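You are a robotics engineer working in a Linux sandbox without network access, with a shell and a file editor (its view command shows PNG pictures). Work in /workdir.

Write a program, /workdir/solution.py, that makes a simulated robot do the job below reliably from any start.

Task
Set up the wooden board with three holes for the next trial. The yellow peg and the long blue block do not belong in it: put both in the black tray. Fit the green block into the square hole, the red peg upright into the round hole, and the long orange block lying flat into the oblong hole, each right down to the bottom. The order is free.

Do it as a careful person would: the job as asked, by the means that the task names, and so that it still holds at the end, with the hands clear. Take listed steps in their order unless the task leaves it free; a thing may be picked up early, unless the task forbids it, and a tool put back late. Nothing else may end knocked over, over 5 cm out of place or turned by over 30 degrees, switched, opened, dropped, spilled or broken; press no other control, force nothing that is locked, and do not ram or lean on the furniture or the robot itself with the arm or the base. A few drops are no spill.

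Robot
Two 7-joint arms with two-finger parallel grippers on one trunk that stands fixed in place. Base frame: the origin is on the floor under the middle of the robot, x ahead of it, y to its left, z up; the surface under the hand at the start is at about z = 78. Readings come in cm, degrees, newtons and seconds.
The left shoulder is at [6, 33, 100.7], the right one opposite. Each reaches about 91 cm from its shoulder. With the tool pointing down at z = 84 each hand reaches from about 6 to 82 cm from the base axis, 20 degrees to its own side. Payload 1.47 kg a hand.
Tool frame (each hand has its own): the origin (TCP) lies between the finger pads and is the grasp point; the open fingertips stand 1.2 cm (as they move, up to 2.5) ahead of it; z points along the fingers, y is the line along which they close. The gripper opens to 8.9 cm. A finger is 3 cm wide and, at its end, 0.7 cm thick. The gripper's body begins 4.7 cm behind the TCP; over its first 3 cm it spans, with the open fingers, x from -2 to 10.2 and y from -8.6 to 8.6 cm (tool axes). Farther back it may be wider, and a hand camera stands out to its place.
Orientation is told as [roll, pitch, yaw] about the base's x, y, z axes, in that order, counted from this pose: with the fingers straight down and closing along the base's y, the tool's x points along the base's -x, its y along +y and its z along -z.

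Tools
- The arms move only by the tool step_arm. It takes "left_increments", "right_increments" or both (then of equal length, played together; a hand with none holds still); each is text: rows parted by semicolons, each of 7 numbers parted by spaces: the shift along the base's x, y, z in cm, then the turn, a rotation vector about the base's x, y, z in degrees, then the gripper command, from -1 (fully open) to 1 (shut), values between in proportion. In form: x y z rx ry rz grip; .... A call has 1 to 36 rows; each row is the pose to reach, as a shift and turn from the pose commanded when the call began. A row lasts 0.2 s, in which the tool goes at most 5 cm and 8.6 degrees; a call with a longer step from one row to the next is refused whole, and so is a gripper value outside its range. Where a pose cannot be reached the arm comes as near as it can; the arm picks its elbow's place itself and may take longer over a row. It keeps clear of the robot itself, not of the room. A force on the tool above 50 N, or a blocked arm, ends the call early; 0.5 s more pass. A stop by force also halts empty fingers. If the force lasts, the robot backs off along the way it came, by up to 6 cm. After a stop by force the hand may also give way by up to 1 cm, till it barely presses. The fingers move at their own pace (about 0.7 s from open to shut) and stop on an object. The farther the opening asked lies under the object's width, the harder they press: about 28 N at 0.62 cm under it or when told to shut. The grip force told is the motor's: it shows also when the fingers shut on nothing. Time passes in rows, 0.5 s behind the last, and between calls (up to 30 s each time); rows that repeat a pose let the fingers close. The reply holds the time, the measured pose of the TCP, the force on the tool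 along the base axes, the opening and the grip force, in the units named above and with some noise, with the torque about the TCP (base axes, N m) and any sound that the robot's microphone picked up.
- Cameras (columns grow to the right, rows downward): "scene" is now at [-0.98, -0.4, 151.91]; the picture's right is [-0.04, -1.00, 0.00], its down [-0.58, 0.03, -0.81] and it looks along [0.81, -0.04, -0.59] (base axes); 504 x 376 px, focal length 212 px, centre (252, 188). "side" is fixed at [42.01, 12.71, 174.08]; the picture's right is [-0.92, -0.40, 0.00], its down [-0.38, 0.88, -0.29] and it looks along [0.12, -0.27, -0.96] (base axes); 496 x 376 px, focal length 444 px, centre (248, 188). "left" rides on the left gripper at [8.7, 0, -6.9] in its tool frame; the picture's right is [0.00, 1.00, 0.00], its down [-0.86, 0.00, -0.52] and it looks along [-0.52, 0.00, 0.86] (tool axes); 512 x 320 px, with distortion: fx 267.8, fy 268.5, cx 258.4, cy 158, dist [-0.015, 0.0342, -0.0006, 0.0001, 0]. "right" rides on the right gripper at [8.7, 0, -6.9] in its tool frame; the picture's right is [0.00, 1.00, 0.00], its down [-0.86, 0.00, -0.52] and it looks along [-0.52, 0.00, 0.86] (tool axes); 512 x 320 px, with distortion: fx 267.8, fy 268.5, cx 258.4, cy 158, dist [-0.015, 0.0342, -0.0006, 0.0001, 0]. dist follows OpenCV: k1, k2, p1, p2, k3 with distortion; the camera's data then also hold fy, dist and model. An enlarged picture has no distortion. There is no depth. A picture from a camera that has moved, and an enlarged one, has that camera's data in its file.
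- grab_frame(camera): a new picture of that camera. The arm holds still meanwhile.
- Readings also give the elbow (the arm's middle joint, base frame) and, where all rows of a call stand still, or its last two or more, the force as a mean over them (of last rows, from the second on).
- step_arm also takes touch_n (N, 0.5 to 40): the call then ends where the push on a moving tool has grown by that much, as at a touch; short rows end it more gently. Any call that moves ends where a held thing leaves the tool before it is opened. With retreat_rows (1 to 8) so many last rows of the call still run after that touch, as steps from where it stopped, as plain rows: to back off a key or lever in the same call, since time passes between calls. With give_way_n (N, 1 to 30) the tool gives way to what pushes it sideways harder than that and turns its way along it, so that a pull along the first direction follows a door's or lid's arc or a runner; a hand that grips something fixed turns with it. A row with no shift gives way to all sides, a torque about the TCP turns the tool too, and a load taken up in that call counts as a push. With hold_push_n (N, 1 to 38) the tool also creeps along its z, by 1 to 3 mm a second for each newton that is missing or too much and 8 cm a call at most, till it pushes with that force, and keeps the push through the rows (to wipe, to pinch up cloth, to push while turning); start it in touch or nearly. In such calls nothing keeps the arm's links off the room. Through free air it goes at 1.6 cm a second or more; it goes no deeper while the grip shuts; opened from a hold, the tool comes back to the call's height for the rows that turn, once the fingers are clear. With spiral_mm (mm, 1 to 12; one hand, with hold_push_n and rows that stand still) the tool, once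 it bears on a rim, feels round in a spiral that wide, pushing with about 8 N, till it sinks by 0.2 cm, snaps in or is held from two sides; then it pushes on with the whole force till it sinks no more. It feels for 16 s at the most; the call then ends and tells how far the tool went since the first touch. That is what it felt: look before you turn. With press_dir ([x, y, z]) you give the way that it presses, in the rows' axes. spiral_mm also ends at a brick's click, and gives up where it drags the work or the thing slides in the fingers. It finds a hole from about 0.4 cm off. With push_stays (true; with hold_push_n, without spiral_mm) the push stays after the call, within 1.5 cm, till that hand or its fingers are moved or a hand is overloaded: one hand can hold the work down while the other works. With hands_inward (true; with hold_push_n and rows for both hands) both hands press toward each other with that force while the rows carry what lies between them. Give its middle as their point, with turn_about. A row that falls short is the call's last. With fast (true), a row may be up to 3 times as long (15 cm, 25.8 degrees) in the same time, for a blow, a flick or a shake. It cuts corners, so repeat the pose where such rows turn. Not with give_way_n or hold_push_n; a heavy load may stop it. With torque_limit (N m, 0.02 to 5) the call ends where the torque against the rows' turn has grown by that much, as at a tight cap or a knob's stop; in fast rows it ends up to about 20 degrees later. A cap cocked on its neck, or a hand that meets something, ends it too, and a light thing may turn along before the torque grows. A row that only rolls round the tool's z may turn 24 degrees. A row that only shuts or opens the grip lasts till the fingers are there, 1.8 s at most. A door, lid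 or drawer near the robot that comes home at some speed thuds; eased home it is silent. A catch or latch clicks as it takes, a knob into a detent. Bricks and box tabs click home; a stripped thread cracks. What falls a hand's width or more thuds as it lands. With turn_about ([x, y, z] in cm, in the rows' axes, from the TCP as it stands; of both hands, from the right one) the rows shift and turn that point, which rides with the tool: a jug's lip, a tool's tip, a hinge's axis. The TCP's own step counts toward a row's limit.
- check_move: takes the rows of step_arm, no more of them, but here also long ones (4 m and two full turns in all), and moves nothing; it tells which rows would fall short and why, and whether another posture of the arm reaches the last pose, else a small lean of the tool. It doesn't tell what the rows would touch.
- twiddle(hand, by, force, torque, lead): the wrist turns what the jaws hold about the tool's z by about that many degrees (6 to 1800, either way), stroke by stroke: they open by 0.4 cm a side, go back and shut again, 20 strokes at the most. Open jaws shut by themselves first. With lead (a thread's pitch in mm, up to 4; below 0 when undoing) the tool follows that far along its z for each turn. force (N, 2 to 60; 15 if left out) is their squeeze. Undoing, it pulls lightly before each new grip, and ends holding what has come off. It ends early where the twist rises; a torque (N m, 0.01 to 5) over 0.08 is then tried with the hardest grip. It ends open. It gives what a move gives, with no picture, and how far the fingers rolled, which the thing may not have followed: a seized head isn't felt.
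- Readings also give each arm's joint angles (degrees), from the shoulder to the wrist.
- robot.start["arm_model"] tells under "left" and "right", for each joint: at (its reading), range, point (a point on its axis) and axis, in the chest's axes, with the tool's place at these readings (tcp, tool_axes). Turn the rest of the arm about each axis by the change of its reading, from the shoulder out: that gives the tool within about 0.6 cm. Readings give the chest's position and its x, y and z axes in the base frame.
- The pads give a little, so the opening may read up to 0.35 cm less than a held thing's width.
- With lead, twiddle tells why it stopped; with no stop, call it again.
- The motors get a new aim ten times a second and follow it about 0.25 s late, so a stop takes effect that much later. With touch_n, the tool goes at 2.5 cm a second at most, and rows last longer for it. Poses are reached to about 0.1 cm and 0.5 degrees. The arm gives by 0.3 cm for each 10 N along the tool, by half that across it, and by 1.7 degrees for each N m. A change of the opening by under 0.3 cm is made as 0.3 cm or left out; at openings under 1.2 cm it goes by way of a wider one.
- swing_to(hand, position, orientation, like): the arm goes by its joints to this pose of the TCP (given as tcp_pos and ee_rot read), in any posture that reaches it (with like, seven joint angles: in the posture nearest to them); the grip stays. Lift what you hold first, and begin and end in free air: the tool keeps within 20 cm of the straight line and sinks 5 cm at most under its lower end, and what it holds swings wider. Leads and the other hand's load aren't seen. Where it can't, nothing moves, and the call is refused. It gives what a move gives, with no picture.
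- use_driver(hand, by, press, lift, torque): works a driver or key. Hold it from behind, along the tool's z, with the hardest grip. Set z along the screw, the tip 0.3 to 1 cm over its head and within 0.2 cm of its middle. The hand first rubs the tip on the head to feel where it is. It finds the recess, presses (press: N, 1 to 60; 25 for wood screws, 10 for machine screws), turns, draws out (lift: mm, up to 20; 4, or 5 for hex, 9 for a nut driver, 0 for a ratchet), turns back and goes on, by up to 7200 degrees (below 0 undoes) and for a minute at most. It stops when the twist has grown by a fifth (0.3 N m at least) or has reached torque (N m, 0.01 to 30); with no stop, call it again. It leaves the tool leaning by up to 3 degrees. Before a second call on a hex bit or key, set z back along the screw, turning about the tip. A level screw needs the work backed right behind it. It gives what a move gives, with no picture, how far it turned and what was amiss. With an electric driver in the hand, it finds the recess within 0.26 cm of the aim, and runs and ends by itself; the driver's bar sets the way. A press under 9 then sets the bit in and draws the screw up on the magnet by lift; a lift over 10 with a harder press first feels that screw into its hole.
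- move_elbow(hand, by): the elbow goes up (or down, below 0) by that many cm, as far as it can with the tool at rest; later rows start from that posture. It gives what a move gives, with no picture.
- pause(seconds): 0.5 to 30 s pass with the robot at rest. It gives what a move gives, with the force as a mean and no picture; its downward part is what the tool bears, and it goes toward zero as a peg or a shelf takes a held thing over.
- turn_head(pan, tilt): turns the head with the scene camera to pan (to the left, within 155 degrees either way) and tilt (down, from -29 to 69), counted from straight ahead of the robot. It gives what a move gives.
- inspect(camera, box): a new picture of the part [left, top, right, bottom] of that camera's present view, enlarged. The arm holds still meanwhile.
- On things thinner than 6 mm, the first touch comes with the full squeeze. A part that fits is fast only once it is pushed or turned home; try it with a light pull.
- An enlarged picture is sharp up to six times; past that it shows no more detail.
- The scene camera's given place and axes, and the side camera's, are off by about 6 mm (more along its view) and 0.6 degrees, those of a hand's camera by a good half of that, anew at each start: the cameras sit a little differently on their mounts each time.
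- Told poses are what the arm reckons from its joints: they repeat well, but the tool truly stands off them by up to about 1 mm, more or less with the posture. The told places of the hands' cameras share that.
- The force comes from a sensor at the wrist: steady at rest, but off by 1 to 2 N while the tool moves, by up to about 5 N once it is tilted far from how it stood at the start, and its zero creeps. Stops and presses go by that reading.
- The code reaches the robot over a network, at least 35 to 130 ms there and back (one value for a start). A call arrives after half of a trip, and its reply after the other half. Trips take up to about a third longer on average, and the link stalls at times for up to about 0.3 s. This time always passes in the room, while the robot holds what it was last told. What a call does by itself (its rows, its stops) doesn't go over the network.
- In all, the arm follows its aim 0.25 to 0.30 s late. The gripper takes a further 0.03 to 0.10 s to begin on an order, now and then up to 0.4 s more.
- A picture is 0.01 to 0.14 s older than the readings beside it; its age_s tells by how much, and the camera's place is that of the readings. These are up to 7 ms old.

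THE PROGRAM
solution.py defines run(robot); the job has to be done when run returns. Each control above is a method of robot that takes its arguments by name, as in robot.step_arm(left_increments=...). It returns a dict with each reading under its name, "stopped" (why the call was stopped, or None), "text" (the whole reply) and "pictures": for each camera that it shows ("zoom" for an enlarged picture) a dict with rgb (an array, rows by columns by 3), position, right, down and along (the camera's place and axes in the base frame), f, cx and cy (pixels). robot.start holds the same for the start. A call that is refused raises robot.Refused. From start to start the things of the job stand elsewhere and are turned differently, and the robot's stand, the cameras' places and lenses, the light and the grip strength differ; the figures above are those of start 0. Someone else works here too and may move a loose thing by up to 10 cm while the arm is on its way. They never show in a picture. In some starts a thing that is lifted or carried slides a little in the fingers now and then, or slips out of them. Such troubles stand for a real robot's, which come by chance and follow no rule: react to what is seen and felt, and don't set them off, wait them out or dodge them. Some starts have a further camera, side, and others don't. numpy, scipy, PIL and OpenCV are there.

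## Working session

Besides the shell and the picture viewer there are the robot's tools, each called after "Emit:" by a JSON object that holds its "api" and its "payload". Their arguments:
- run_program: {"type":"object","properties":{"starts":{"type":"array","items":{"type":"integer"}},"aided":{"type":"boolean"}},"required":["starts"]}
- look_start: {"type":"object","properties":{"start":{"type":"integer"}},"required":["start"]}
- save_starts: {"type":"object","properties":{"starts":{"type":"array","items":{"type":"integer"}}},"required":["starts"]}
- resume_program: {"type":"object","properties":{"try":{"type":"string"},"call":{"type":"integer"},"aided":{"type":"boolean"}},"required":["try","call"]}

Start 0 reads:
clock: 0.0
left_tcp_pos: [42.96, 17.21, 102.9]
left_ee_rot: [0.0, 0.1, 0.0]
left_wrist_force: [0.0, 0.0, 0.0]
left_moment: [0.0, 0.0, 0.0]
left_grip_width: 8.89
left_grasp_force: 0.0
left_joint angles: [39.4, -15.3, -14.4, 122.0, -4.0, 72.9, -153.4]
left_elbow: [4.7, 35.79, 130.3]
right_tcp_pos: [41.65, -20.18, 103.76]
right_ee_rot: [0.0, 0.0, -0.1]
right_wrist_force: [0.0, 0.0, 0.0]
right_moment: [0.0, 0.0, 0.0]
right_grip_width: 8.89
right_grasp_force: 0.1
right_joint angles: [80.9, -32.4, -48.2, 123.7, -23.9, 80.1, -138.1]
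right_elbow: [7.81, -46.2, 127.3]
chest position: [-0.01, 0.03, 100.7]
chest axes: [[1.0, -0.0004, 0.0], [0.0004, 1.0, 0.0], [0.0, 0.0, 1.0]]
head pan, tilt: [-2.5, 35.8]
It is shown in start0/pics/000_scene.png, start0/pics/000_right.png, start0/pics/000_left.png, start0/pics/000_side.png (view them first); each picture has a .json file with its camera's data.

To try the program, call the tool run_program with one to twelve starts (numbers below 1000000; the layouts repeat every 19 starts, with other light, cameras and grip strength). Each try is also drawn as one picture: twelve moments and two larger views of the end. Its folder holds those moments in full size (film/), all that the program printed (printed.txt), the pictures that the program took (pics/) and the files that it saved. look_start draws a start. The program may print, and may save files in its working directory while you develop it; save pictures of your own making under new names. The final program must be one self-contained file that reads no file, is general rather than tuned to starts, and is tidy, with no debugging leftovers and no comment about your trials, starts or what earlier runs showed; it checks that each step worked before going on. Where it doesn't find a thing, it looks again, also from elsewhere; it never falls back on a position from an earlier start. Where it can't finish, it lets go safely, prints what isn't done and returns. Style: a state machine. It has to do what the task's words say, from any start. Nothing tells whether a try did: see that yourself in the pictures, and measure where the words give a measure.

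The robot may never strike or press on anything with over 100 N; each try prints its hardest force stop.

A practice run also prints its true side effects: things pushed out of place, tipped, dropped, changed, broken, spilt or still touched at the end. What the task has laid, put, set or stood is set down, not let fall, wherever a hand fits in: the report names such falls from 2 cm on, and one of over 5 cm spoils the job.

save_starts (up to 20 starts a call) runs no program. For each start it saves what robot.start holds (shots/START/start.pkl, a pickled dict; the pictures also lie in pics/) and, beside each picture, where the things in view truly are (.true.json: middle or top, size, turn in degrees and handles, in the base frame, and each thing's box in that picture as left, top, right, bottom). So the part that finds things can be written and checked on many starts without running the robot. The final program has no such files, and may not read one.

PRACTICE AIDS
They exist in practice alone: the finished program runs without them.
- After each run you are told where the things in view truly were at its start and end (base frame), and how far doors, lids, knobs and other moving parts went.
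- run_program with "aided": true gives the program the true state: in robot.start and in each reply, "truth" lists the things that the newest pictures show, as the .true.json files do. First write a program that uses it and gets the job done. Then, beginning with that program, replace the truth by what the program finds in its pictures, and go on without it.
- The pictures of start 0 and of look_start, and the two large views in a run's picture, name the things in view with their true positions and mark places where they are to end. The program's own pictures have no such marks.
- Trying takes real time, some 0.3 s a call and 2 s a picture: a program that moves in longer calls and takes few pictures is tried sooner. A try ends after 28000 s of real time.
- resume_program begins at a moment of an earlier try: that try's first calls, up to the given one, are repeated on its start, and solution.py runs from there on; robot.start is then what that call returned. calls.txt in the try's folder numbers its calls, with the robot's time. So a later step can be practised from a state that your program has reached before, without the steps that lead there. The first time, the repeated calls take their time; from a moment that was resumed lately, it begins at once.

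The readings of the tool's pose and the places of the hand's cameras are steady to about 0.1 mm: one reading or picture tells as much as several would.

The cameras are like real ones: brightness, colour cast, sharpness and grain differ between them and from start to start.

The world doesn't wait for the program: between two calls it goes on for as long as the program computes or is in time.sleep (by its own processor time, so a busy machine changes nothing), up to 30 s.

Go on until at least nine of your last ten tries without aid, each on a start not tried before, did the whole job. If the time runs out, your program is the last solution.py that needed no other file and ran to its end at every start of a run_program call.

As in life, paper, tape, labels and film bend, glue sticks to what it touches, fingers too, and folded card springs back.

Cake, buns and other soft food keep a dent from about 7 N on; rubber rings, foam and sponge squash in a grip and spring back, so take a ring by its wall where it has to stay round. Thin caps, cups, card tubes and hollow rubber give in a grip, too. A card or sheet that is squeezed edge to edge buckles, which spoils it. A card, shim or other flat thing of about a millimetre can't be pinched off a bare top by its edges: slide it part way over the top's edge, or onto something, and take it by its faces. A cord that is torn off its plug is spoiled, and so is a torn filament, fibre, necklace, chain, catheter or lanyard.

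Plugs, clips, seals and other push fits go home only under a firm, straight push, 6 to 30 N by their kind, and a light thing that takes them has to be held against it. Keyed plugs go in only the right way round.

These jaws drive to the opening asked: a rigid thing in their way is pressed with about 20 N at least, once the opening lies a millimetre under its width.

```bash
cd /workdir; ls -laR . | head -50; for f in start0/pics/*.json; do echo $f; cat $f; echo; done; nproc; free -g; python3 -V; pip list 2>/dev/null
```

```text
.:
total 16
drwxr-xr-x  4 agent agent 4096 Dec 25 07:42 .
drwxr-xr-x 22 root  root  4096 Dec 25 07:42 ..
drwxr-xr-x  2 agent agent 4096 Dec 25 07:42 pics
drwxr-xr-x  3 agent agent 4096 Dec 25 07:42 start0

./pics:
total 8
drwxr-xr-x 2 agent agent 4096 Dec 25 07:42 .
drwxr-xr-x 4 agent agent 4096 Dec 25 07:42 ..

./start0:
total 12
drwxr-xr-x 3 agent agent 4096 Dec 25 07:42 .
drwxr-xr-x 4 agent agent 4096 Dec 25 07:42 ..
drwxr-xr-x 2 agent agent 4096 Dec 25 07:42 pics

./start0/pics:
total 1004
drwxr-xr-x 2 agent agent   4096 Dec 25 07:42 .
drwxr-xr-x 3 agent agent   4096 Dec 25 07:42 ..
-rw-r--r-- 1 agent agent    269 Jan  1  1970 000_left.json
-rw-r--r-- 1 agent agent 224064 Jan  1  1970 000_left.png
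-rw-r--r-- 1 agent agent    267 Jan  1  1970 000_right.json
-rw-r--r-- 1 agent agent 200791 Jan  1  1970 000_right.png
-rw-r--r-- 1 agent agent    193 Jan  1  1970 000_scene.json
-rw-r--r-- 1 agent agent 282375 Jan  1  1970 000_scene.png
-rw-r--r-- 1 agent agent    197 Jan  1  1970 000_side.json
-rw-r--r-- 1 agent agent 289905 Jan  1  1970 000_side.png
start0/pics/000_left.json
{"position": [34.37, 17.24, 109.89], "right": [-0.0013, 1.0, 0.0012], "down": [0.857, 0.0005, 0.5152], "along": [0.5152, 0.0017, -0.857], "f": 267.8, "cx": 258.4, "cy": 158.0, "fy": 268.5, "dist": [-0.015, 0.0342, -0.0006, 0.0001, 0], "model": "radial", "age_s": 0.045}
start0/pics/000_right.json
{"position": [32.96, -20.1, 110.72], "right": [0.0004, 1.0, 0.0003], "down": [0.856, -0.0004, 0.517], "along": [0.517, 0.0001, -0.856], "f": 267.8, "cx": 258.4, "cy": 158.0, "fy": 268.5, "dist": [-0.015, 0.0342, -0.0006, 0.0001, 0], "model": "radial", "age_s": 0.019}
start0/pics/000_scene.json
{"position": [-0.98, -0.4, 151.91], "right": [-0.0436, -0.999, 0.0], "down": [-0.5849, 0.0255, -0.8107], "along": [0.81, -0.0354, -0.5854], "f": 212.4, "cx": 252.0, "cy": 188.0, "age_s": 0.036}
start0/pics/000_side.json
{"position": [42.01, 12.71, 174.08], "right": [-0.9175, -0.3977, 0.0], "down": [-0.3801, 0.8769, -0.2944], "along": [0.1171, -0.2701, -0.9557], "f": 444.3, "cx": 248.0, "cy": 188.0, "age_s": 0.031}
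2
               total        used        free      shared  buff/cache   available
Mem:               3           0           3           0           0           3
Swap:              0           0           0
Python 3.13.15
```

View /workdir/start0/pics/000_scene.png

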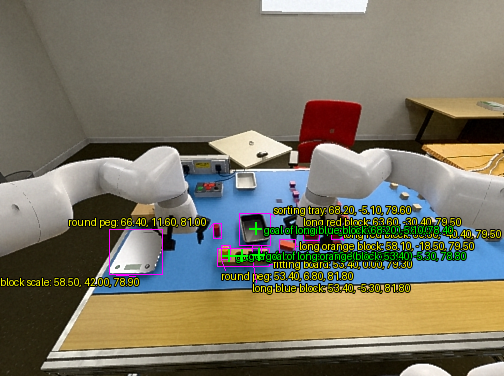

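View /workdir/start0/pics/000_right.png

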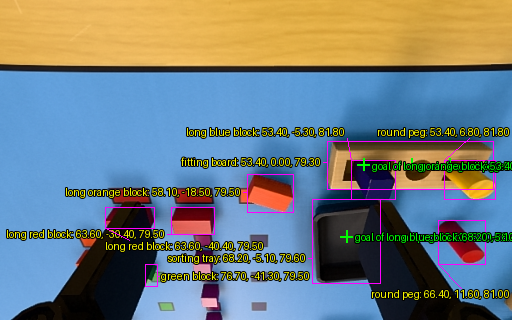

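View /workdir/start0/pics/000_left.png

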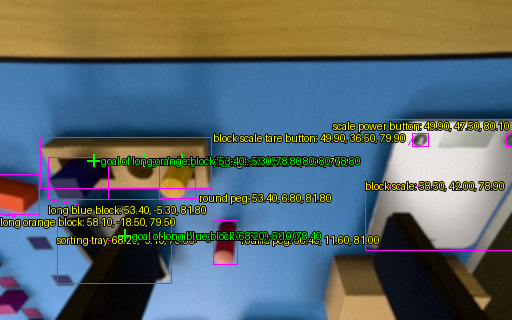

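View /workdir/start0/pics/000_side.png

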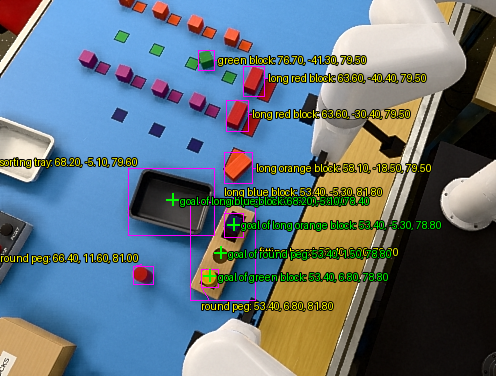

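Emit:
{"api": "save_starts", "payload": {"starts": [0,1,2,3,4,5,6,7,8,9,10,11,12,13,14,15,16,17,18]}}

```text
shots/0: start.pkl, pics/000_scene.true.json, pics/000_right.true.json, pics/000_left.true.json, pics/000_side.true.json
shots/1: start.pkl, pics/000_scene.true.json, pics/000_right.true.json, pics/000_left.true.json, pics/000_side.true.json
shots/2: start.pkl, pics/000_scene.true.json, pics/000_right.true.json, pics/000_left.true.json, pics/000_side.true.json
shots/3: start.pkl, pics/000_scene.true.json, pics/000_right.true.json, pics/000_left.true.json, pics/000_side.true.json
shots/4: start.pkl, pics/000_scene.true.json, pics/000_right.true.json, pics/000_left.true.json, pics/000_side.true.json
shots/5: start.pkl, pics/000_scene.true.json, pics/000_right.true.json, pics/000_left.true.json, pics/000_side.true.json
shots/6: start.pkl, pics/000_scene.true.json, pics/000_right.true.json, pics/000_left.true.json, pics/000_side.true.json
shots/7: start.pkl, pics/000_scene.true.json, pics/000_right.true.json, pics/000_left.true.json, pics/000_side.true.json
shots/8: start.pkl, pics/000_scene.true.json, pics/000_right.true.json, pics/000_left.true.json, pics/000_side.true.json
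shots/9: start.pkl, pics/000_scene.true.json, pics/000_right.true.json, pics/000_left.true.json, pics/000_side.true.json
shots/10: start.pkl, pics/000_scene.true.json, pics/000_right.true.json, pics/000_left.true.json, pics/000_side.true.json
shots/11: start.pkl, pics/000_scene.true.json, pics/000_right.true.json, pics/000_left.true.json, pics/000_side.true.json
shots/12: start.pkl, pics/000_scene.true.json, pics/000_right.true.json, pics/000_left.true.json, pics/000_side.true.json
shots/13: start.pkl, pics/000_scene.true.json, pics/000_right.true.json, pics/000_left.true.json, pics/000_side.true.json
shots/14: start.pkl, pics/000_scene.true.json, pics/000_right.true.json, pics/000_left.true.json, pics/000_side.true.json
shots/15: start.pkl, pics/000_scene.true.json, pics/000_right.true.json, pics/000_left.true.json, pics/000_side.true.json
shots/16: start.pkl, pics/000_scene.true.json, pics/000_right.true.json, pics/000_left.true.json, pics/000_side.true.json
shots/17: start.pkl, pics/000_scene.true.json, pics/000_right.true.json, pics/000_left.true.json, pics/000_side.true.json
shots/18: start.pkl, pics/000_scene.true.json, pics/000_right.true.json, pics/000_left.true.json, pics/000_side.true.json
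```

```bash
cd /workdir; ls -R shots/0 shots/1; cat shots/0/pics/000_side.true.json; echo; cat shots/0/pics/000_scene.true.json; python3 -c "
import pickle
d=pickle.load(open('shots/0/start.pkl','rb'))
for k,v in d.items():
    if k=='pictures':
        for c,p in v.items(): print(c,{a:(b.shape if a=='rgb' else b) for a,b in p.items()})
    else: print(k,repr(v))
"; python3 -c "import cv2,scipy,numpy;print(cv2.__version__,scipy.__version__,numpy.__version__)"
```

```text
shots/0:
pics
start.pkl

shots/0/pics:
000_left.json
000_left.png
000_left.true.json
000_right.json
000_right.png
000_right.true.json
000_scene.json
000_scene.png
000_scene.true.json
000_side.json
000_side.png
000_side.true.json

shots/1:
pics
start.pkl

shots/1/pics:
000_left.json
000_left.png
000_left.true.json
000_right.json
000_right.png
000_right.true.json
000_scene.json
000_scene.png
000_scene.true.json
000_side.json
000_side.png
000_side.true.json
{"time_s": 0.0, "things": [{"name": "round peg", "centre": [53.4, 6.8, 81.8], "size": [3.0, 3.0, 6.0], "yaw": 180.0, "tilt": 0, "foot_top_z": [78.8, 84.8], "box": [201, 269, 218, 287]}, {"name": "tray", "top": [68.2, -5.1, 78.4], "size": [14.6, 9.6], "yaw": -172.0}, {"name": "long blue block", "centre": [53.4, -5.3, 81.8], "size": [3.0, 3.0, 6.0], "yaw": 180.0, "tilt": 0, "foot_top_z": [78.8, 84.8], "box": [224, 213, 243, 237]}, {"name": "green block", "centre": [76.7, -41.3, 79.5], "size": [3.0, 3.0, 3.0], "yaw": -46.0, "tilt": 0, "foot_top_z": [78.0, 81.0], "box": [198, 50, 214, 70]}, {"name": "square hole", "top": [53.4, 6.8, 78.8], "size": [3.4, 3.4], "yaw": 180.0}, {"name": "round peg", "centre": [66.4, 11.6, 81.0], "size": [3.0, 3.0, 6.0], "yaw": 139.0, "tilt": 0, "foot_top_z": [78.0, 84.0], "box": [133, 266, 153, 284]}, {"name": "round hole", "top":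 [53.4, 1.5, 78.8], "size": [3.4, 3.4], "yaw": 180.0}, {"name": "long orange block", "centre": [58.1, -18.5, 79.5], "size": [3.0, 6.0, 3.0], "yaw": -21.0, "tilt": 0, "foot_top_z": [78.0, 81.0], "box": [224, 152, 252, 183]}, {"name": "oblong hole", "top": [53.4, -5.3, 78.8], "size": [3.4, 6.4], "yaw": 180.0}, {"name": "block scale tare button", "centre": [49.9, 36.5, 79.9], "handles": [[49.9, 36.5, 80.1]], "moves": "slides", "axis": [0.0, 0.0, -1.0], "now": -0.0, "shut_open": [0.0, 0.2]}, {"name": "fitting board", "centre": [53.4, 0.0, 79.3], "size": [6.4, 20.0, 2.6], "yaw": 180.0, "tilt": 0, "foot_top_z": [78.0, 80.6], "box": [190, 202, 255, 300]}, {"name": "long red block", "centre": [63.6, -30.4, 79.5], "size": [3.0, 6.0, 3.0], "yaw": 180.0, "tilt": 0, "foot_top_z": [78.0, 81.0], "box": [226, 100, 248, 131]}, {"name": "block scale", "centre": [58.5, 42.0, 78.9], "size": [17.0, 22.0, 1.8], "yaw": -90.0, "tilt": 0, "foot_top_z": [78.0, 79.8]}, {"name": "long red block", "centre": [63.6, -40.4, 79.5], "size": [3.0, 6.0, 3.0], "yaw": -179.0, "tilt": 0, "foot_top_z": [78.0, 81.0], "box": [243, 66, 264, 96]}, {"name": "scale power button", "centre": [49.9, 47.5, 80.1], "handles": [[49.9, 47.5, 80.2]], "moves": "slides", "axis": [0.0, 0.0, -1.0], "now": -0.0, "shut_open": [0.0, 0.2]}, {"name": "sorting tray", "centre": [68.2, -5.1, 79.6], "size": [16.0, 11.0, 3.2], "yaw": -172.0, "tilt": 0, "foot_top_z": [78.0, 81.2], "box": [128, 168, 214, 235]}]}
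{"time_s": 0.0, "things": [{"name": "round peg", "centre": [53.4, 6.8, 81.8], "size": [3.0, 3.0, 6.0], "yaw": 180.0, "tilt": 0, "foot_top_z": [78.8, 84.8], "box": [221, 245, 230, 259]}, {"name": "tray", "top": [68.2, -5.1, 78.4], "size": [14.6, 9.6], "yaw": -172.0}, {"name": "long blue block", "centre": [53.4, -5.3, 81.8], "size": [3.0, 3.0, 6.0], "yaw": 180.0, "tilt": 0, "foot_top_z": [78.8, 84.8], "box": [252, 245, 261, 258]}, {"name": "green block", "centre": [76.7, -41.3, 79.5], "size": [3.0, 3.0, 3.0], "yaw": -46.0, "tilt": 0, "foot_top_z": [78.0, 81.0]}, {"name": "square hole", "top": [53.4, 6.8, 78.8], "size": [3.4, 3.4], "yaw": 180.0}, {"name": "round peg", "centre": [66.4, 11.6, 81.0], "size": [3.0, 3.0, 6.0], "yaw": 139.0, "tilt": 0, "foot_top_z": [78.0, 84.0], "box": [213, 223, 221, 238]}, {"name": "round hole", "top": [53.4, 1.5, 78.8], "size": [3.4, 3.4], "yaw": 180.0}, {"name": "long orange block", "centre": [58.1, -18.5, 79.5], "size": [3.0, 6.0, 3.0], "yaw": -21.0, "tilt": 0, "foot_top_z": [78.0, 81.0], "box": [279, 239, 295, 253]}, {"name": "oblong hole", "top": [53.4, -5.3, 78.8], "size": [3.4, 6.4], "yaw": 180.0}, {"name": "block scale tare button", "centre": [49.9, 36.5, 79.9], "handles": [[49.9, 36.5, 80.1]], "moves": "slides", "axis": [0.0, 0.0, -1.0], "now": -0.0, "shut_open": [0.0, 0.2]}, {"name": "fitting board", "centre": [53.4, 0.0, 79.3], "size": [6.4, 20.0, 2.6], "yaw": 180.0, "tilt": 0, "foot_top_z": [78.0, 80.6], "box": [217, 248, 269, 266]}, {"name": "long red block", "centre": [63.6, -30.4, 79.5], "size": [3.0, 6.0, 3.0], "yaw": 180.0, "tilt": 0, "foot_top_z": [78.0, 81.0], "box": [303, 232, 319, 240]}, {"name": "block scale", "centre": [58.5, 42.0, 78.9], "size": [17.0, 22.0, 1.8], "yaw": -90.0, "tilt": 0, "foot_top_z": [78.0, 79.8], "box":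 [109, 229, 162, 274]}, {"name": "long red block", "centre": [63.6, -40.4, 79.5], "size": [3.0, 6.0, 3.0], "yaw": -179.0, "tilt": 0, "foot_top_z": [78.0, 81.0], "box": [331, 230, 342, 239]}, {"name": "scale power button", "centre": [49.9, 47.5, 80.1], "handles": [[49.9, 47.5, 80.2]], "moves": "slides", "axis": [0.0, 0.0, -1.0], "now": -0.0, "shut_open": [0.0, 0.2]}, {"name": "sorting tray", "centre": [68.2, -5.1, 79.6], "size": [16.0, 11.0, 3.2], "yaw": -172.0, "tilt": 0, "foot_top_z": [78.0, 81.2], "box": [239, 213, 270, 245]}]}stopped None
text 'clock: 0.0\nleft_tcp_pos: [42.96, 17.21, 102.9]\nleft_ee_rot: [0.0, 0.1, 0.0]\nleft_wrist_force: [0.0, 0.0, 0.0]\nleft_moment: [0.0, 0.0, 0.0]\nleft_grip_width: 8.89\nleft_grasp_force: 0.0\nleft_joint angles: [39.4, -15.3, -14.4, 122.0, -4.0, 72.9, -153.4]\nleft_elbow: [4.7, 35.79, 130.3]\nright_tcp_pos: [41.65, -20.18, 103.76]\nright_ee_rot: [0.0, 0.0, -0.1]\nright_wrist_force: [0.0, 0.0, 0.0]\nright_moment: [0.0, 0.0, 0.0]\nright_grip_width: 8.89\nright_grasp_force: 0.1\nright_joint angles: [80.9, -32.4, -48.2, 123.7, -23.9, 80.1, -138.1]\nright_elbow: [7.81, -46.2, 127.3]\nchest position: [-0.01, 0.03, 100.7]\nchest axes: [[1.0, -0.0004, 0.0], [0.0004, 1.0, 0.0], [0.0, 0.0, 1.0]]\nhead pan, tilt: [-2.5, 35.8]'
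clock 0.0
left_tcp_pos [42.96, 17.21, 102.9]
left_ee_rot [0.0, 0.1, 0.0]
left_wrist_force [0.0, 0.0, 0.0]
left_moment [0.0, 0.0, 0.0]
left_grip_width 8.89
left_grasp_force 0.0
left_joint angles [39.4, -15.3, -14.4, 122.0, -4.0, 72.9, -153.4]
left_elbow [4.7, 35.79, 130.3]
right_tcp_pos [41.65, -20.18, 103.76]
right_ee_rot [0.0, 0.0, -0.1]
right_wrist_force [0.0, 0.0, 0.0]
right_moment [0.0, 0.0, 0.0]
right_grip_width 8.89
right_grasp_force 0.1
right_joint angles [80.9, -32.4, -48.2, 123.7, -23.9, 80.1, -138.1]
right_elbow [7.81, -46.2, 127.3]
chest position [-0.01, 0.03, 100.7]
chest axes [[1.0, -0.0004, 0.0], [0.0004, 1.0, 0.0], [0.0, 0.0, 1.0]]
head pan, tilt [-2.5, 35.8]
scene {'position': array([ -0.98,  -0.4 , 151.91]), 'right': array([-0.0436, -0.999 ,  0.    ]), 'down': array([-0.5849,  0.0255, -0.8107]), 'along': array([ 0.81  , -0.0354, -0.5854]), 'f': 212.4, 'cx': 252.0, 'cy': 188.0, 'age_s': 0.036, 'rgb': (376, 504, 3)}
right {'position': array([ 32.96, -20.1 , 110.72]), 'right': array([4.e-04, 1.e+00, 3.e-04]), 'down': array([ 8.56e-01, -4.00e-04,  5.17e-01]), 'along': array([ 5.17e-01,  1.00e-04, -8.56e-01]), 'f': 267.8, 'cx': 258.4, 'cy': 158.0, 'fy': 268.5, 'dist': array([-0.015 ,  0.0342, -0.0006,  0.0001,  0.    ]), 'model': 'radial', 'age_s': 0.019, 'rgb': (320, 512, 3)}
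left {'position': array([ 34.37,  17.24, 109.89]), 'right': array([-0.0013,  1.    ,  0.0012]), 'down': array([8.570e-01, 5.000e-04, 5.152e-01]), 'along': array([ 0.5152,  0.0017, -0.857 ]), 'f': 267.8, 'cx': 258.4, 'cy': 158.0, 'fy': 268.5, 'dist': array([-0.015 ,  0.0342, -0.0006,  0.0001,  0.    ]), 'model': 'radial', 'age_s': 0.045, 'rgb': (320, 512, 3)}
side {'position': array([ 42.01,  12.71, 174.08]), 'right': array([-0.9175, -0.3977,  0.    ]), 'down': array([-0.3801,  0.8769, -0.2944]), 'along': array([ 0.1171, -0.2701, -0.9557]), 'f': 444.3, 'cx': 248.0, 'cy': 188.0, 'age_s': 0.031, 'rgb': (376, 496, 3)}
arm_model {'left': {'at': [39.38, -15.31, -14.45, 122.01, -3.95, 72.94, -153.38], 'range': [[-175.0, 175.0], [-116.0, 118.0], [-175.0, 175.0], [-3.0, 181.0], [-175.0, 175.0], [-95.0, 178.0], [-175.0, 175.0]], 'point': [[6.0, 33.0, 0.0], [6.0, 33.0, 0.0], [0.02, 37.91, 28.26], [4.64, 35.81, 29.6], [36.19, 20.62, 26.9], [36.19, 20.62, 26.9], [42.97, 17.22, 17.19]], 'axis': [[0.0, 0.0, -1.0], [0.6345, 0.773, 0.0], [0.2041, -0.1675, -0.9645], [0.4284, 0.9012, -0.0659], [-0.8546, 0.4278, 0.2945], [0.4476, 0.8942, 0.0], [0.0011, -0.0006, 1.0]], 'slides': [False, False, False, False, False, False, False], 'tcp': [42.95, 17.23, 2.22], 'tool_axes': [[-1.0, -0.0004, 0.0011], [-0.0004, 1.0, 0.0006], [-0.0011, 0.0006, -1.0]]}, 'right': {'at': [80.88, -32.37, -48.2, 123.66, -23.94, 80.14, -138.09], 'range': [[-175.0, 175.0], [-116.0, 118.0], [-175.0, 175.0], [-3.0, 181.0], [-175.0, 175.0], [-95.0, 178.0], [-175.0, 175.0]], 'point': [[6.0, -33.0, 0.0], [6.0, -33.0, 0.0], [3.51, -48.49, 24.75], [7.85, -46.19, 26.62], [35.98, -25.21, 27.74], [35.98, -25.21, 27.74], [41.65, -20.14, 18.04]], 'axis': [[0.0, 0.0, 1.0], [-0.9874, 0.1585, 0.0], [-0.0849, -0.5286, 0.8446], [-0.5583,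 0.7274, 0.3991], [0.734, 0.6573, -0.1712], [-0.6672, 0.7449, -0.0007], [0.0006, -0.0004, -1.0]], 'slides': [False, False, False, False, False, False, False], 'tcp': [41.66, -20.15, 3.06], 'tool_axes': [[-1.0, 0.001, -0.0006], [0.001, 1.0, -0.0004], [0.0006, -0.0004, -1.0]]}}
4.12.0 1.16.1 2.3.5
```

```bash
cd /workdir; cat > summ.py <<'E'
import json,glob,pickle,sys
for s in map(int,sys.argv[1:]):
    d=pickle.load(open(f'shots/{s}/start.pkl','rb'))
    print('==',s,list(d['pictures']),d['left_tcp_pos'],d['right_tcp_pos'],d['head pan, tilt'],d['chest position'], d['left_ee_rot'],d['right_ee_rot'])
    th={}
    for f in glob.glob(f'shots/{s}/pics/*.true.json'):
        for t in json.load(open(f))['things']:
            th[(t['name'],tuple(t.get('centre',t.get('top'))))]=t
    for k in sorted(th):
        t=th[k]
        if 'button' in k[0]: continue
        print('  ',k[0],k[1],t.get('size'),t.get('yaw'),t.get('tilt'))
E
python3 summ.py $(seq 0 18)
```

```text
== 0 ['scene', 'right', 'left', 'side'] [42.96, 17.21, 102.9] [41.65, -20.18, 103.76] [-2.5, 35.8] [-0.01, 0.03, 100.7] [0.0, 0.1, 0.0] [0.0, 0.0, -0.1]
   block scale (58.5, 42.0, 78.9) [17.0, 22.0, 1.8] -90.0 0
   fitting board (53.4, 0.0, 79.3) [6.4, 20.0, 2.6] 180.0 0
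   green block (76.7, -41.3, 79.5) [3.0, 3.0, 3.0] -46.0 0
   long blue block (53.4, -5.3, 81.8) [3.0, 3.0, 6.0] 180.0 0
   long orange block (58.1, -18.5, 79.5) [3.0, 6.0, 3.0] -21.0 0
   long red block (63.6, -40.4, 79.5) [3.0, 6.0, 3.0] -179.0 0
   long red block (63.6, -30.4, 79.5) [3.0, 6.0, 3.0] 180.0 0
   oblong hole (53.4, -5.3, 78.8) [3.4, 6.4] 180.0 None
   round hole (53.4, 1.5, 78.8) [3.4, 3.4] 180.0 None
   round peg (53.4, 6.8, 81.8) [3.0, 3.0, 6.0] 180.0 0
   round peg (66.4, 11.6, 81.0) [3.0, 3.0, 6.0] 139.0 0
   sorting tray (68.2, -5.1, 79.6) [16.0, 11.0, 3.2] -172.0 0
   square hole (53.4, 6.8, 78.8) [3.4, 3.4] 180.0 None
   tray (68.2, -5.1, 78.4) [14.6, 9.6] -172.0 None
== 1 ['scene', 'right', 'left', 'side'] [40.93, 21.62, 108.53] [36.73, -13.49, 111.38] [0.5, 57.8] [-0.02, 0.0, 100.71] [0.0, 0.0, -0.1] [0.1, 0.0, 0.0]
   fitting board (50.0, 6.5, 79.3) [6.4, 20.0, 2.6] 180.0 0
   green block (65.4, -37.4, 79.5) [3.0, 3.0, 3.0] 42.0 0
   long blue block (50.0, 1.2, 81.8) [3.0, 3.0, 6.0] 180.0 0
   long orange block (56.5, -12.6, 79.5) [3.0, 6.0, 3.0] 35.0 0
   long red block (60.2, -33.9, 79.5) [3.0, 6.0, 3.0] -179.0 0
   long red block (60.2, -23.9, 79.5) [3.0, 6.0, 3.0] 180.0 0
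   oblong hole (50.0, 1.2, 78.8) [3.4, 6.4] 180.0 None
   round hole (50.0, 8.0, 78.8) [3.4, 3.4] 180.0 None
   round peg (50.0, 13.3, 81.8) [3.0, 3.0, 6.0] 180.0 0
   round peg (69.9, 30.1, 81.0) [3.0, 3.0, 6.0] -108.0 0
   sorting tray (67.5, 17.6, 79.6) [16.0, 11.0, 3.2] 20.0 0
   square hole (50.0, 13.3, 78.8) [3.4, 3.4] 180.0 None
   tray (67.5, 17.6, 78.4) [14.6, 9.6] 20.0 None
== 2 ['scene', 'right', 'left', 'side'] [43.51, 15.83, 105.12] [37.41, -11.66, 110.06] [2.3, 40.0] [0.01, -0.02, 100.72] [0.0, 0.0, 0.0] [0.0, 0.0, -0.1]
   block scale (58.5, 47.0, 78.9) [17.0, 22.0, 1.8] -90.0 0
   fitting board (42.8, 5.0, 79.3) [6.4, 20.0, 2.6] 180.0 0
   green block (59.2, -35.8, 79.5) [3.0, 3.0, 3.0] 89.0 0
   long blue block (42.8, -0.3, 81.8) [3.0, 3.0, 6.0] 180.0 0
   long orange block (45.4, -13.2, 79.5) [3.0, 6.0, 3.0] -64.0 0
   long red block (53.0, -35.4, 79.5) [3.0, 6.0, 3.0] -179.0 0
   long red block (53.0, -25.4, 79.5) [3.0, 6.0, 3.0] 180.0 0
   oblong hole (42.8, -0.3, 78.8) [3.4, 6.4] 180.0 None
   purple block (63.0, -24.9, 79.5) [3.0, 3.0, 3.0] 178.0 0
   round hole (42.8, 6.5, 78.8) [3.4, 3.4] 180.0 None
   round peg (42.8, 11.8, 81.8) [3.0, 3.0, 6.0] 180.0 0
   round peg (56.6, 27.7, 81.0) [3.0, 3.0, 6.0] 15.0 0
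   sorting tray (65.1, 4.8, 79.6) [16.0, 11.0, 3.2] -25.0 0
   square hole (42.8, 11.8, 78.8) [3.4, 3.4] 180.0 None
   tray (65.1, 4.8, 78.4) [14.6, 9.6] -25.0 None
== 3 ['scene', 'right', 'left', 'side'] [40.41, 22.54, 104.26] [36.35, -14.43, 109.88] [-6.7, 48.5] [-0.01, -0.0, 100.7] [0.0, 0.0, -0.1] [0.0, 0.0, 0.0]
   fitting board (54.6, 10.0, 79.3) [6.4, 20.0, 2.6] 180.0 0
   green block (68.5, -37.8, 79.5) [3.0, 3.0, 3.0] 74.0 0
   long blue block (54.6, 4.7, 81.8) [3.0, 3.0, 6.0] 180.0 0
   long orange block (58.7, -7.3, 79.5) [3.0, 6.0, 3.0] -18.0 0
   long red block (64.8, -30.4, 79.5) [3.0, 6.0, 3.0] -179.0 0
   long red block (64.8, -20.4, 79.5) [3.0, 6.0, 3.0] 180.0 0
   oblong hole (54.6, 4.7, 78.8) [3.4, 6.4] 180.0 None
   round hole (54.6, 11.5, 78.8) [3.4, 3.4] 180.0 None
   round peg (54.6, 16.8, 81.8) [3.0, 3.0, 6.0] 180.0 0
   round peg (67.1, 32.2, 81.0) [3.0, 3.0, 6.0] 2.0 0
   sorting tray (70.8, 18.2, 79.6) [16.0, 11.0, 3.2] 105.0 0
   square hole (54.6, 16.8, 78.8) [3.4, 3.4] 180.0 None
   tray (70.8, 18.2, 78.4) [14.6, 9.6] 105.0 None
== 4 ['scene', 'right', 'left', 'side'] [43.1, 16.93, 106.86] [39.97, -23.37, 110.9] [5.3, 44.5] [-0.01, -0.01, 100.69] [0.0, 0.0, 0.0] [0.1, -0.1, -0.1]
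   block scale (58.5, 47.0, 78.9) [17.0, 22.0, 1.8] -90.0 0
   fitting board (50.0, -4.1, 79.3) [6.4, 20.0, 2.6] 180.0 0
   green block (65.2, -40.8, 79.5) [3.0, 3.0, 3.0] -57.0 0
   long blue block (50.0, -9.4, 81.8) [3.0, 3.0, 6.0] 180.0 0
   long orange block (57.3, -22.5, 79.5) [3.0, 6.0, 3.0] -107.0 0
   long red block (60.2, -44.5, 79.5) [3.0, 6.0, 3.0] -179.0 0
   long red block (60.2, -34.5, 79.5) [3.0, 6.0, 3.0] 180.0 0
   oblong hole (50.0, -9.4, 78.8) [3.4, 6.4] 180.0 None
   purple block (70.2, -34.0, 79.5) [3.0, 3.0, 3.0] 178.0 0
   round hole (50.0, -2.6, 78.8) [3.4, 3.4] 180.0 None
   round peg (50.0, 2.7, 81.8) [3.0, 3.0, 6.0] 180.0 0
   round peg (64.6, 23.7, 81.0) [3.0, 3.0, 6.0] 96.0 0
   sorting tray (67.5, 11.7, 79.6) [16.0, 11.0, 3.2] 91.0 0
   square hole (50.0, 2.7, 78.8) [3.4, 3.4] 180.0 None
   tray (67.5, 11.7, 78.4) [14.6, 9.6] 91.0 None
== 5 ['scene', 'right', 'left', 'side'] [41.44, 20.62, 106.99] [43.77, -15.08, 104.25] [-4.8, 38.9] [-0.02, 0.0, 100.71] [0.0, 0.0, 0.0] [0.0, 0.0, -0.1]
   fitting board (50.0, 4.8, 79.3) [6.4, 20.0, 2.6] 180.0 0
   green block (78.0, -33.9, 79.5) [3.0, 3.0, 3.0] 137.0 0
   long blue block (50.0, -0.5, 81.8) [3.0, 3.0, 6.0] 180.0 0
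   long orange block (58.8, -18.2, 79.5) [3.0, 6.0, 3.0] -106.0 0
   long red block (60.2, -35.6, 79.5) [3.0, 6.0, 3.0] -179.0 0
   long red block (60.2, -25.6, 79.5) [3.0, 6.0, 3.0] 180.0 0
   oblong hole (50.0, -0.5, 78.8) [3.4, 6.4] 180.0 None
   purple block (70.2, -25.1, 79.5) [3.0, 3.0, 3.0] 178.0 0
   purple block (80.0, -24.8, 79.5) [3.0, 3.0, 3.0] 179.0 0
   round hole (50.0, 6.3, 78.8) [3.4, 3.4] 180.0 None
   round peg (50.0, 11.6, 81.8) [3.0, 3.0, 6.0] 180.0 0
   round peg (69.7, 25.7, 81.0) [3.0, 3.0, 6.0] 158.0 0
   sorting tray (66.8, 12.2, 79.6) [16.0, 11.0, 3.2] -10.0 0
   square hole (50.0, 11.6, 78.8) [3.4, 3.4] 180.0 None
   tray (66.8, 12.2, 78.4) [14.6, 9.6] -10.0 None
== 6 ['scene', 'right', 'left', 'side'] [36.09, 15.24, 111.53] [41.51, -20.47, 103.89] [-18.0, 51.2] [0.01, 0.0, 100.69] [0.0, 0.0, 0.0] [0.0, -0.1, -0.1]
   fitting board (50.0, 3.6, 79.3) [6.4, 20.0, 2.6] 180.0 0
   green block (68.1, -40.6, 79.5) [3.0, 3.0, 3.0] -70.0 0
   long blue block (50.0, -1.7, 81.8) [3.0, 3.0, 6.0] 180.0 0
   long orange block (52.1, -20.4, 79.5) [3.0, 6.0, 3.0] 158.0 0
   long red block (60.2, -36.8, 79.5) [3.0, 6.0, 3.0] -179.0 0
   long red block (60.2, -26.8, 79.5) [3.0, 6.0, 3.0] 180.0 0
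   oblong hole (50.0, -1.7, 78.8) [3.4, 6.4] 180.0 None
   purple block (70.2, -26.3, 79.5) [3.0, 3.0, 3.0] 178.0 0
   round hole (50.0, 5.1, 78.8) [3.4, 3.4] 180.0 None
   round peg (50.0, 10.4, 81.8) [3.0, 3.0, 6.0] 180.0 0
   round peg (75.5, 20.1, 81.0) [3.0, 3.0, 6.0] -117.0 0
   sorting tray (65.3, 1.1, 79.6) [16.0, 11.0, 3.2] -7.0 0
   square hole (50.0, 10.4, 78.8) [3.4, 3.4] 180.0 None
   tray (65.3, 1.1, 78.4) [14.6, 9.6] -7.0 None
== 7 ['scene', 'right', 'left', 'side'] [44.26, 13.22, 104.6] [43.13, -16.77, 103.93] [-5.5, 57.9] [-0.0, 0.0, 100.68] [0.2, 0.0, -0.3] [0.0, 0.0, 0.0]
   block scale (58.5, 47.0, 78.9) [17.0, 22.0, 1.8] -90.0 0
   fitting board (53.6, 5.0, 79.3) [6.4, 20.0, 2.6] 180.0 0
   green block (69.1, -27.1, 79.5) [3.0, 3.0, 3.0] -6.0 0
   long blue block (53.6, -0.3, 81.8) [3.0, 3.0, 6.0] 180.0 0
   long orange block (55.2, -23.1, 79.5) [3.0, 6.0, 3.0] 164.0 0
   long red block (63.8, -35.4, 79.5) [3.0, 6.0, 3.0] -179.0 0
   long red block (63.8, -25.4, 79.5) [3.0, 6.0, 3.0] 180.0 0
   oblong hole (53.6, -0.3, 78.8) [3.4, 6.4] 180.0 None
   purple block (73.8, -24.9, 79.5) [3.0, 3.0, 3.0] 178.0 0
   round hole (53.6, 6.5, 78.8) [3.4, 3.4] 180.0 None
   round peg (53.6, 11.8, 81.8) [3.0, 3.0, 6.0] 180.0 0
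   round peg (73.1, 17.4, 81.0) [3.0, 3.0, 6.0] -128.0 0
   sorting tray (68.2, -4.6, 79.6) [16.0, 11.0, 3.2] -105.0 0
   square hole (53.6, 11.8, 78.8) [3.4, 3.4] 180.0 None
   tray (68.2, -4.6, 78.4) [14.6, 9.6] -105.0 None
== 8 ['scene', 'right', 'left', 'side'] [37.41, 27.24, 112.27] [38.12, -8.98, 108.51] [3.5, 55.0] [-0.02, 0.0, 100.69] [0.0, 0.1, 0.0] [0.0, -0.1, -0.1]
   fitting board (40.0, 10.0, 79.3) [6.4, 20.0, 2.6] 180.0 0
   green block (63.8, -25.8, 79.5) [3.0, 3.0, 3.0] -123.0 0
   long blue block (40.0, 4.7, 81.8) [3.0, 3.0, 6.0] 180.0 0
   long orange block (43.3, -7.5, 79.5) [3.0, 6.0, 3.0] 103.0 0
   long red block (50.2, -30.4, 79.5) [3.0, 6.0, 3.0] -179.0 0
   long red block (50.2, -20.4, 79.5) [3.0, 6.0, 3.0] 180.0 0
   oblong hole (40.0, 4.7, 78.8) [3.4, 6.4] 180.0 None
   purple block (60.2, -19.9, 79.5) [3.0, 3.0, 3.0] 178.0 0
   purple block (70.0, -19.6, 79.5) [3.0, 3.0, 3.0] 179.0 0
   round hole (40.0, 11.5, 78.8) [3.4, 3.4] 180.0 None
   round peg (40.0, 16.8, 81.8) [3.0, 3.0, 6.0] 180.0 0
   round peg (67.9, 32.5, 81.0) [3.0, 3.0, 6.0] 57.0 0
   sorting tray (62.4, 3.9, 79.6) [16.0, 11.0, 3.2] 95.0 0
   square hole (40.0, 16.8, 78.8) [3.4, 3.4] 180.0 None
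   tray (62.4, 3.9, 78.4) [14.6, 9.6] 95.0 None
== 9 ['scene', 'right', 'left', 'side'] [44.09, 14.25, 103.18] [35.08, -17.42, 111.71] [2.2, 39.2] [0.0, -0.01, 100.7] [0.0, -0.1, 0.0] [0.0, 0.0, 0.0]
   block scale (58.5, 42.0, 78.9) [17.0, 22.0, 1.8] -90.0 0
   fitting board (50.0, -4.1, 79.3) [6.4, 20.0, 2.6] -180.0 0
   green block (65.5, -40.9, 79.5) [3.0, 3.0, 3.0] -160.0 0
   long blue block (50.0, -9.4, 81.8) [3.0, 3.0, 6.0] -180.0 0
   long orange block (63.6, -21.2, 79.5) [3.0, 6.0, 3.0] 148.0 0
   long red block (60.2, -34.5, 79.5) [3.0, 6.0, 3.0] -180.0 0
   oblong hole (50.0, -9.4, 78.8) [3.4, 6.4] -180.0 None
   round hole (50.0, -2.6, 78.8) [3.4, 3.4] -180.0 None
   round peg (50.0, 2.7, 81.8) [3.0, 3.0, 6.0] -180.0 0
   round peg (73.3, 17.6, 81.0) [3.0, 3.0, 6.0] 57.0 0
   sorting tray (66.1, 4.2, 79.6) [16.0, 11.0, 3.2] -65.0 0
   square hole (50.0, 2.7, 78.8) [3.4, 3.4] -180.0 None
   tray (66.1, 4.2, 78.4) [14.6, 9.6] -65.0 None
== 10 ['scene', 'right', 'left', 'side'] [46.05, 4.99, 99.58] [43.29, -25.98, 104.99] [4.1, 46.7] [-0.01, -0.01, 100.7] [0.0, 0.0, 0.1] [0.0, 0.0, -0.1]
   fitting board (55.0, -11.1, 79.3) [6.4, 20.0, 2.6] 180.0 0
   green block (77.6, -48.4, 79.5) [3.0, 3.0, 3.0] 26.0 0
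   long blue block (55.0, -16.4, 81.8) [3.0, 3.0, 6.0] 180.0 0
   long orange block (58.4, -25.6, 79.5) [3.0, 6.0, 3.0] -136.0 0
   long red block (65.2, -51.5, 79.5) [3.0, 6.0, 3.0] -179.0 0
   long red block (65.2, -41.5, 79.5) [3.0, 6.0, 3.0] 180.0 0
   oblong hole (55.0, -16.4, 78.8) [3.4, 6.4] 180.0 None
   purple block (75.2, -41.0, 79.5) [3.0, 3.0, 3.0] 178.0 0
   round hole (55.0, -9.6, 78.8) [3.4, 3.4] 180.0 None
   round peg (55.0, -4.3, 81.8) [3.0, 3.0, 6.0] 180.0 0
   round peg (72.2, 16.0, 81.0) [3.0, 3.0, 6.0] 25.0 0
   sorting tray (74.9, -3.7, 79.6) [16.0, 11.0, 3.2] 146.0 0
   square hole (55.0, -4.3, 78.8) [3.4, 3.4] 180.0 None
   tray (74.9, -3.7, 78.4) [14.6, 9.6] 146.0 None
== 11 ['scene', 'right', 'left', 'side'] [34.92, 17.69, 112.3] [45.02, -10.8, 104.64] [8.1, 57.9] [-0.01, -0.0, 100.69] [0.0, -0.1, -0.1] [0.1, 0.0, -0.1]
   fitting board (43.4, 5.0, 79.3) [6.4, 20.0, 2.6] 180.0 0
   green block (64.3, -32.2, 79.5) [3.0, 3.0, 3.0] -23.0 0
   long blue block (43.4, -0.3, 81.8) [3.0, 3.0, 6.0] 180.0 0
   long orange block (54.1, -10.8, 79.5) [3.0, 6.0, 3.0] 136.0 0
   long red block (53.6, -35.4, 79.5) [3.0, 6.0, 3.0] -179.0 0
   long red block (53.6, -25.4, 79.5) [3.0, 6.0, 3.0] 180.0 0
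   oblong hole (43.4, -0.3, 78.8) [3.4, 6.4] 180.0 None
   purple block (63.6, -24.9, 79.5) [3.0, 3.0, 3.0] 178.0 0
   purple block (73.4, -24.6, 79.5) [3.0, 3.0, 3.0] 179.0 0
   round hole (43.4, 6.5, 78.8) [3.4, 3.4] 180.0 None
   round peg (43.4, 11.8, 81.8) [3.0, 3.0, 6.0] 180.0 0
   round peg (59.8, 29.1, 81.0) [3.0, 3.0, 6.0] -58.0 0
   sorting tray (61.0, 17.9, 79.6) [16.0, 11.0, 3.2] 160.0 0
   square hole (43.4, 11.8, 78.8) [3.4, 3.4] 180.0 None
   tray (61.0, 17.9, 78.4) [14.6, 9.6] 160.0 None
== 12 ['scene', 'right', 'left', 'side'] [38.24, 8.34, 105.76] [36.33, -28.63, 111.35] [-13.9, 42.9] [0.01, -0.0, 100.71] [0.0, 0.0, -0.1] [0.1, -0.1, 0.0]
   block scale (58.5, 37.0, 78.9) [17.0, 22.0, 1.8] -90.0 0
   fitting board (50.0, -8.7, 79.3) [6.4, 20.0, 2.6] 180.0 0
   green block (65.2, -42.3, 79.5) [3.0, 3.0, 3.0] -119.0 0
   long blue block (50.0, -14.0, 81.8) [3.0, 3.0, 6.0] 180.0 0
   long orange block (52.2, -26.3, 79.5) [3.0, 6.0, 3.0] 14.0 0
   long red block (60.2, -49.1, 79.5) [3.0, 6.0, 3.0] -179.0 0
   long red block (60.2, -39.1, 79.5) [3.0, 6.0, 3.0] 180.0 0
   oblong hole (50.0, -14.0, 78.8) [3.4, 6.4] 180.0 None
   round hole (50.0, -7.2, 78.8) [3.4, 3.4] 180.0 None
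   round peg (50.0, -1.9, 81.8) [3.0, 3.0, 6.0] 180.0 0
   round peg (71.8, 3.6, 81.0) [3.0, 3.0, 6.0] 32.0 0
   square hole (50.0, -1.9, 78.8) [3.4, 3.4] 180.0 None
   tray (67.6, -16.7, 78.4) [14.6, 9.6] 110.0 None
== 13 ['scene', 'right', 'left', 'side'] [44.99, 10.96, 103.9] [38.31, -26.07, 111.87] [-18.2, 44.8] [0.0, -0.01, 100.71] [0.0, 0.0, 0.0] [0.0, -0.1, -0.1]
   block scale (58.5, 42.0, 78.9) [17.0, 22.0, 1.8] -90.0 0
   fitting board (50.0, -10.5, 79.3) [6.4, 20.0, 2.6] 180.0 0
   green block (73.7, -49.8, 79.5) [3.0, 3.0, 3.0] -14.0 0
   long blue block (50.0, -15.8, 81.8) [3.0, 3.0, 6.0] 180.0 0
   long orange block (63.2, -23.0, 79.5) [3.0, 6.0, 3.0] -145.0 0
   long red block (60.2, -40.9, 79.5) [3.0, 6.0, 3.0] 180.0 0
   oblong hole (50.0, -15.8, 78.8) [3.4, 6.4] 180.0 None
   round hole (50.0, -9.0, 78.8) [3.4, 3.4] 180.0 None
   round peg (50.0, -3.7, 81.8) [3.0, 3.0, 6.0] 180.0 0
   round peg (67.6, 19.0, 81.0) [3.0, 3.0, 6.0] 172.0 0
   sorting tray (68.7, -4.4, 79.6) [16.0, 11.0, 3.2] 121.0 0
   square hole (50.0, -3.7, 78.8) [3.4, 3.4] 180.0 None
   tray (68.7, -4.4, 78.4) [14.6, 9.6] 121.0 None
== 14 ['scene', 'right', 'left', 'side'] [41.23, 21.09, 103.23] [45.09, -10.27, 101.74] [2.5, 54.9] [0.01, 0.0, 100.7] [-0.2, -0.1, 0.1] [0.0, 0.0, 0.0]
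   fitting board (37.0, 10.0, 79.3) [6.4, 20.0, 2.6] 180.0 0
   green block (65.4, -27.1, 79.5) [3.0, 3.0, 3.0] 98.0 0
   long blue block (37.0, 4.7, 81.8) [3.0, 3.0, 6.0] 180.0 0
   long orange block (44.8, -0.2, 79.5) [3.0, 6.0, 3.0] 26.0 0
   long red block (47.2, -30.4, 79.5) [3.0, 6.0, 3.0] -179.0 0
   long red block (47.2, -20.4, 79.5) [3.0, 6.0, 3.0] 180.0 0
   oblong hole (37.0, 4.7, 78.8) [3.4, 6.4] 180.0 None
   purple block (57.2, -19.9, 79.5) [3.0, 3.0, 3.0] 178.0 0
   purple block (67.0, -19.6, 79.5) [3.0, 3.0, 3.0] 179.0 0
   round hole (37.0, 11.5, 78.8) [3.4, 3.4] 180.0 None
   round peg (37.0, 16.8, 81.8) [3.0, 3.0, 6.0] 180.0 0
   round peg (64.6, 36.3, 81.0) [3.0, 3.0, 6.0] 10.0 0
   sorting tray (68.8, 4.3, 79.6) [16.0, 11.0, 3.2] -37.0 0
   square hole (37.0, 16.8, 78.8) [3.4, 3.4] 180.0 None
   tray (68.8, 4.3, 78.4) [14.6, 9.6] -37.0 None
== 15 ['scene', 'right', 'left', 'side'] [44.05, 14.17, 106.53] [41.82, -19.73, 105.51] [-10.5, 44.2] [-0.02, 0.0, 100.71] [0.0, 0.0, 0.0] [0.0, 0.0, -0.1]
   fitting board (50.0, 0.1, 79.3) [6.4, 20.0, 2.6] 180.0 0
   green block (67.5, -42.8, 79.5) [3.0, 3.0, 3.0] 116.0 0
   long blue block (50.0, -5.2, 81.8) [3.0, 3.0, 6.0] 180.0 0
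   long orange block (56.5, -16.6, 79.5) [3.0, 6.0, 3.0] -82.0 0
   long red block (60.2, -40.3, 79.5) [3.0, 6.0, 3.0] -179.0 0
   long red block (60.2, -30.3, 79.5) [3.0, 6.0, 3.0] 180.0 0
   oblong hole (50.0, -5.2, 78.8) [3.4, 6.4] 180.0 None
   purple block (70.2, -29.8, 79.5) [3.0, 3.0, 3.0] 178.0 0
   round hole (50.0, 1.6, 78.8) [3.4, 3.4] 180.0 None
   round peg (50.0, 6.9, 81.8) [3.0, 3.0, 6.0] 180.0 0
   round peg (70.6, 26.8, 81.0) [3.0, 3.0, 6.0] -129.0 0
   sorting tray (69.1, 3.8, 79.6) [16.0, 11.0, 3.2] -16.0 0
   square hole (50.0, 6.9, 78.8) [3.4, 3.4] 180.0 None
   tray (69.1, 3.8, 78.4) [14.6, 9.6] -16.0 None
== 16 ['scene', 'right', 'left', 'side'] [36.37, 14.5, 111.29] [41.43, -20.61, 106.8] [5.5, 56.8] [0.0, -0.0, 100.7] [0.0, 0.0, -0.1] [0.1, -0.1, 0.0]
   fitting board (50.0, 0.9, 79.3) [6.4, 20.0, 2.6] 180.0 0
   green block (71.4, -43.9, 79.5) [3.0, 3.0, 3.0] 117.0 0
   long blue block (50.0, -4.4, 81.8) [3.0, 3.0, 6.0] 180.0 0
   long orange block (57.9, -18.7, 79.5) [3.0, 6.0, 3.0] -63.0 0
   long red block (60.2, -39.5, 79.5) [3.0, 6.0, 3.0] -179.0 0
   long red block (60.2, -29.5, 79.5) [3.0, 6.0, 3.0] 180.0 0
   oblong hole (50.0, -4.4, 78.8) [3.4, 6.4] 180.0 None
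   purple block (70.2, -29.0, 79.5) [3.0, 3.0, 3.0] 178.0 0
   round hole (50.0, 2.4, 78.8) [3.4, 3.4] 180.0 None
   round peg (50.0, 7.7, 81.8) [3.0, 3.0, 6.0] 180.0 0
   round peg (71.7, 16.7, 81.0) [3.0, 3.0, 6.0] 60.0 0
   sorting tray (69.3, -1.8, 79.6) [16.0, 11.0, 3.2] 51.0 0
   square hole (50.0, 7.7, 78.8) [3.4, 3.4] 180.0 None
   tray (69.3, -1.8, 78.4) [14.6, 9.6] 51.0 None
== 17 ['scene', 'right', 'left', 'side'] [42.24, 18.93, 108.4] [35.2, -17.19, 110.96] [-15.3, 49.0] [-0.01, 0.0, 100.7] [0.0, -0.1, 0.0] [0.1, -0.1, -0.1]
   fitting board (50.0, 2.5, 79.3) [6.4, 20.0, 2.6] -180.0 0
   green block (71.6, -39.4, 79.5) [3.0, 3.0, 3.0] -152.0 0
   long blue block (50.0, -2.8, 81.8) [3.0, 3.0, 6.0] -180.0 0
   long orange block (59.0, -9.2, 79.5) [3.0, 6.0, 3.0] 92.0 0
   long red block (60.2, -27.9, 79.5) [3.0, 6.0, 3.0] -180.0 0
   oblong hole (50.0, -2.8, 78.8) [3.4, 6.4] -180.0 None
   round hole (50.0, 4.0, 78.8) [3.4, 3.4] -180.0 None
   round peg (50.0, 9.3, 81.8) [3.0, 3.0, 6.0] -180.0 0
   round peg (61.9, 23.4, 81.0) [3.0, 3.0, 6.0] 171.0 0
   sorting tray (68.2, 2.4, 79.6) [16.0, 11.0, 3.2] 154.0 0
   square hole (50.0, 9.3, 78.8) [3.4, 3.4] -180.0 None
   tray (68.2, 2.4, 78.4) [14.6, 9.6] 154.0 None
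== 18 ['scene', 'right', 'left', 'side'] [58.09, 31.77, 102.15] [36.83, -13.25, 108.41] [-13.0, 48.8] [0.0, 0.0, 100.71] [0.0, 0.0, 0.0] [0.0, 0.0, 0.0]
   block box (90.0, 45.0, 81.4) [14.0, 21.0, 6.8] 180.0 0
   block box lid (89.8, 45.0, 85.2) None None None
   block scale (68.5, 47.0, 78.9) [17.0, 22.0, 1.8] -90.0 0
   fitting board (60.0, 8.5, 79.3) [6.4, 20.0, 2.6] 180.0 0
   green block (86.6, -29.3, 79.5) [3.0, 3.0, 3.0] 107.0 0
   long blue block (60.0, 3.2, 81.8) [3.0, 3.0, 6.0] 180.0 0
   long orange block (68.2, -7.3, 79.5) [3.0, 6.0, 3.0] -32.0 0
   oblong hole (60.0, 3.2, 78.8) [3.4, 6.4] 180.0 None
   round hole (60.0, 10.0, 78.8) [3.4, 3.4] 180.0 None
   round peg (60.0, 15.3, 81.8) [3.0, 3.0, 6.0] 180.0 0
   round peg (80.9, 30.8, 81.0) [3.0, 3.0, 6.0] 108.0 0
   sorting tray (73.9, 12.0, 79.6) [16.0, 11.0, 3.2] -91.0 0
   square hole (60.0, 15.3, 78.8) [3.4, 3.4] 180.0 None
   tray (73.9, 12.0, 78.4) [14.6, 9.6] -91.0 None
```

```bash
cd /workdir; python3 -c "
import cv2,numpy as np
for n,ss in enumerate([range(0,9),range(9,18)]):
    ims=[cv2.imread(f'shots/{s}/pics/000_scene.png') for s in ss]
    print([i.shape for i in ims])
    ims=[cv2.resize(i,(504,376)) for i in ims]
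    cv2.imwrite(f'm{n}.png',np.vstack([np.hstack(ims[i*3:i*3+3]) for i in range(3)]))
"
```

```text
[(376, 504, 3), (376, 504, 3), (376, 504, 3), (376, 504, 3), (376, 504, 3), (376, 504, 3), (376, 504, 3), (376, 504, 3), (376, 504, 3)]
[(376, 504, 3), (376, 504, 3), (376, 504, 3), (376, 504, 3), (376, 504, 3), (376, 504, 3), (376, 504, 3), (376, 504, 3), (376, 504, 3)]
```

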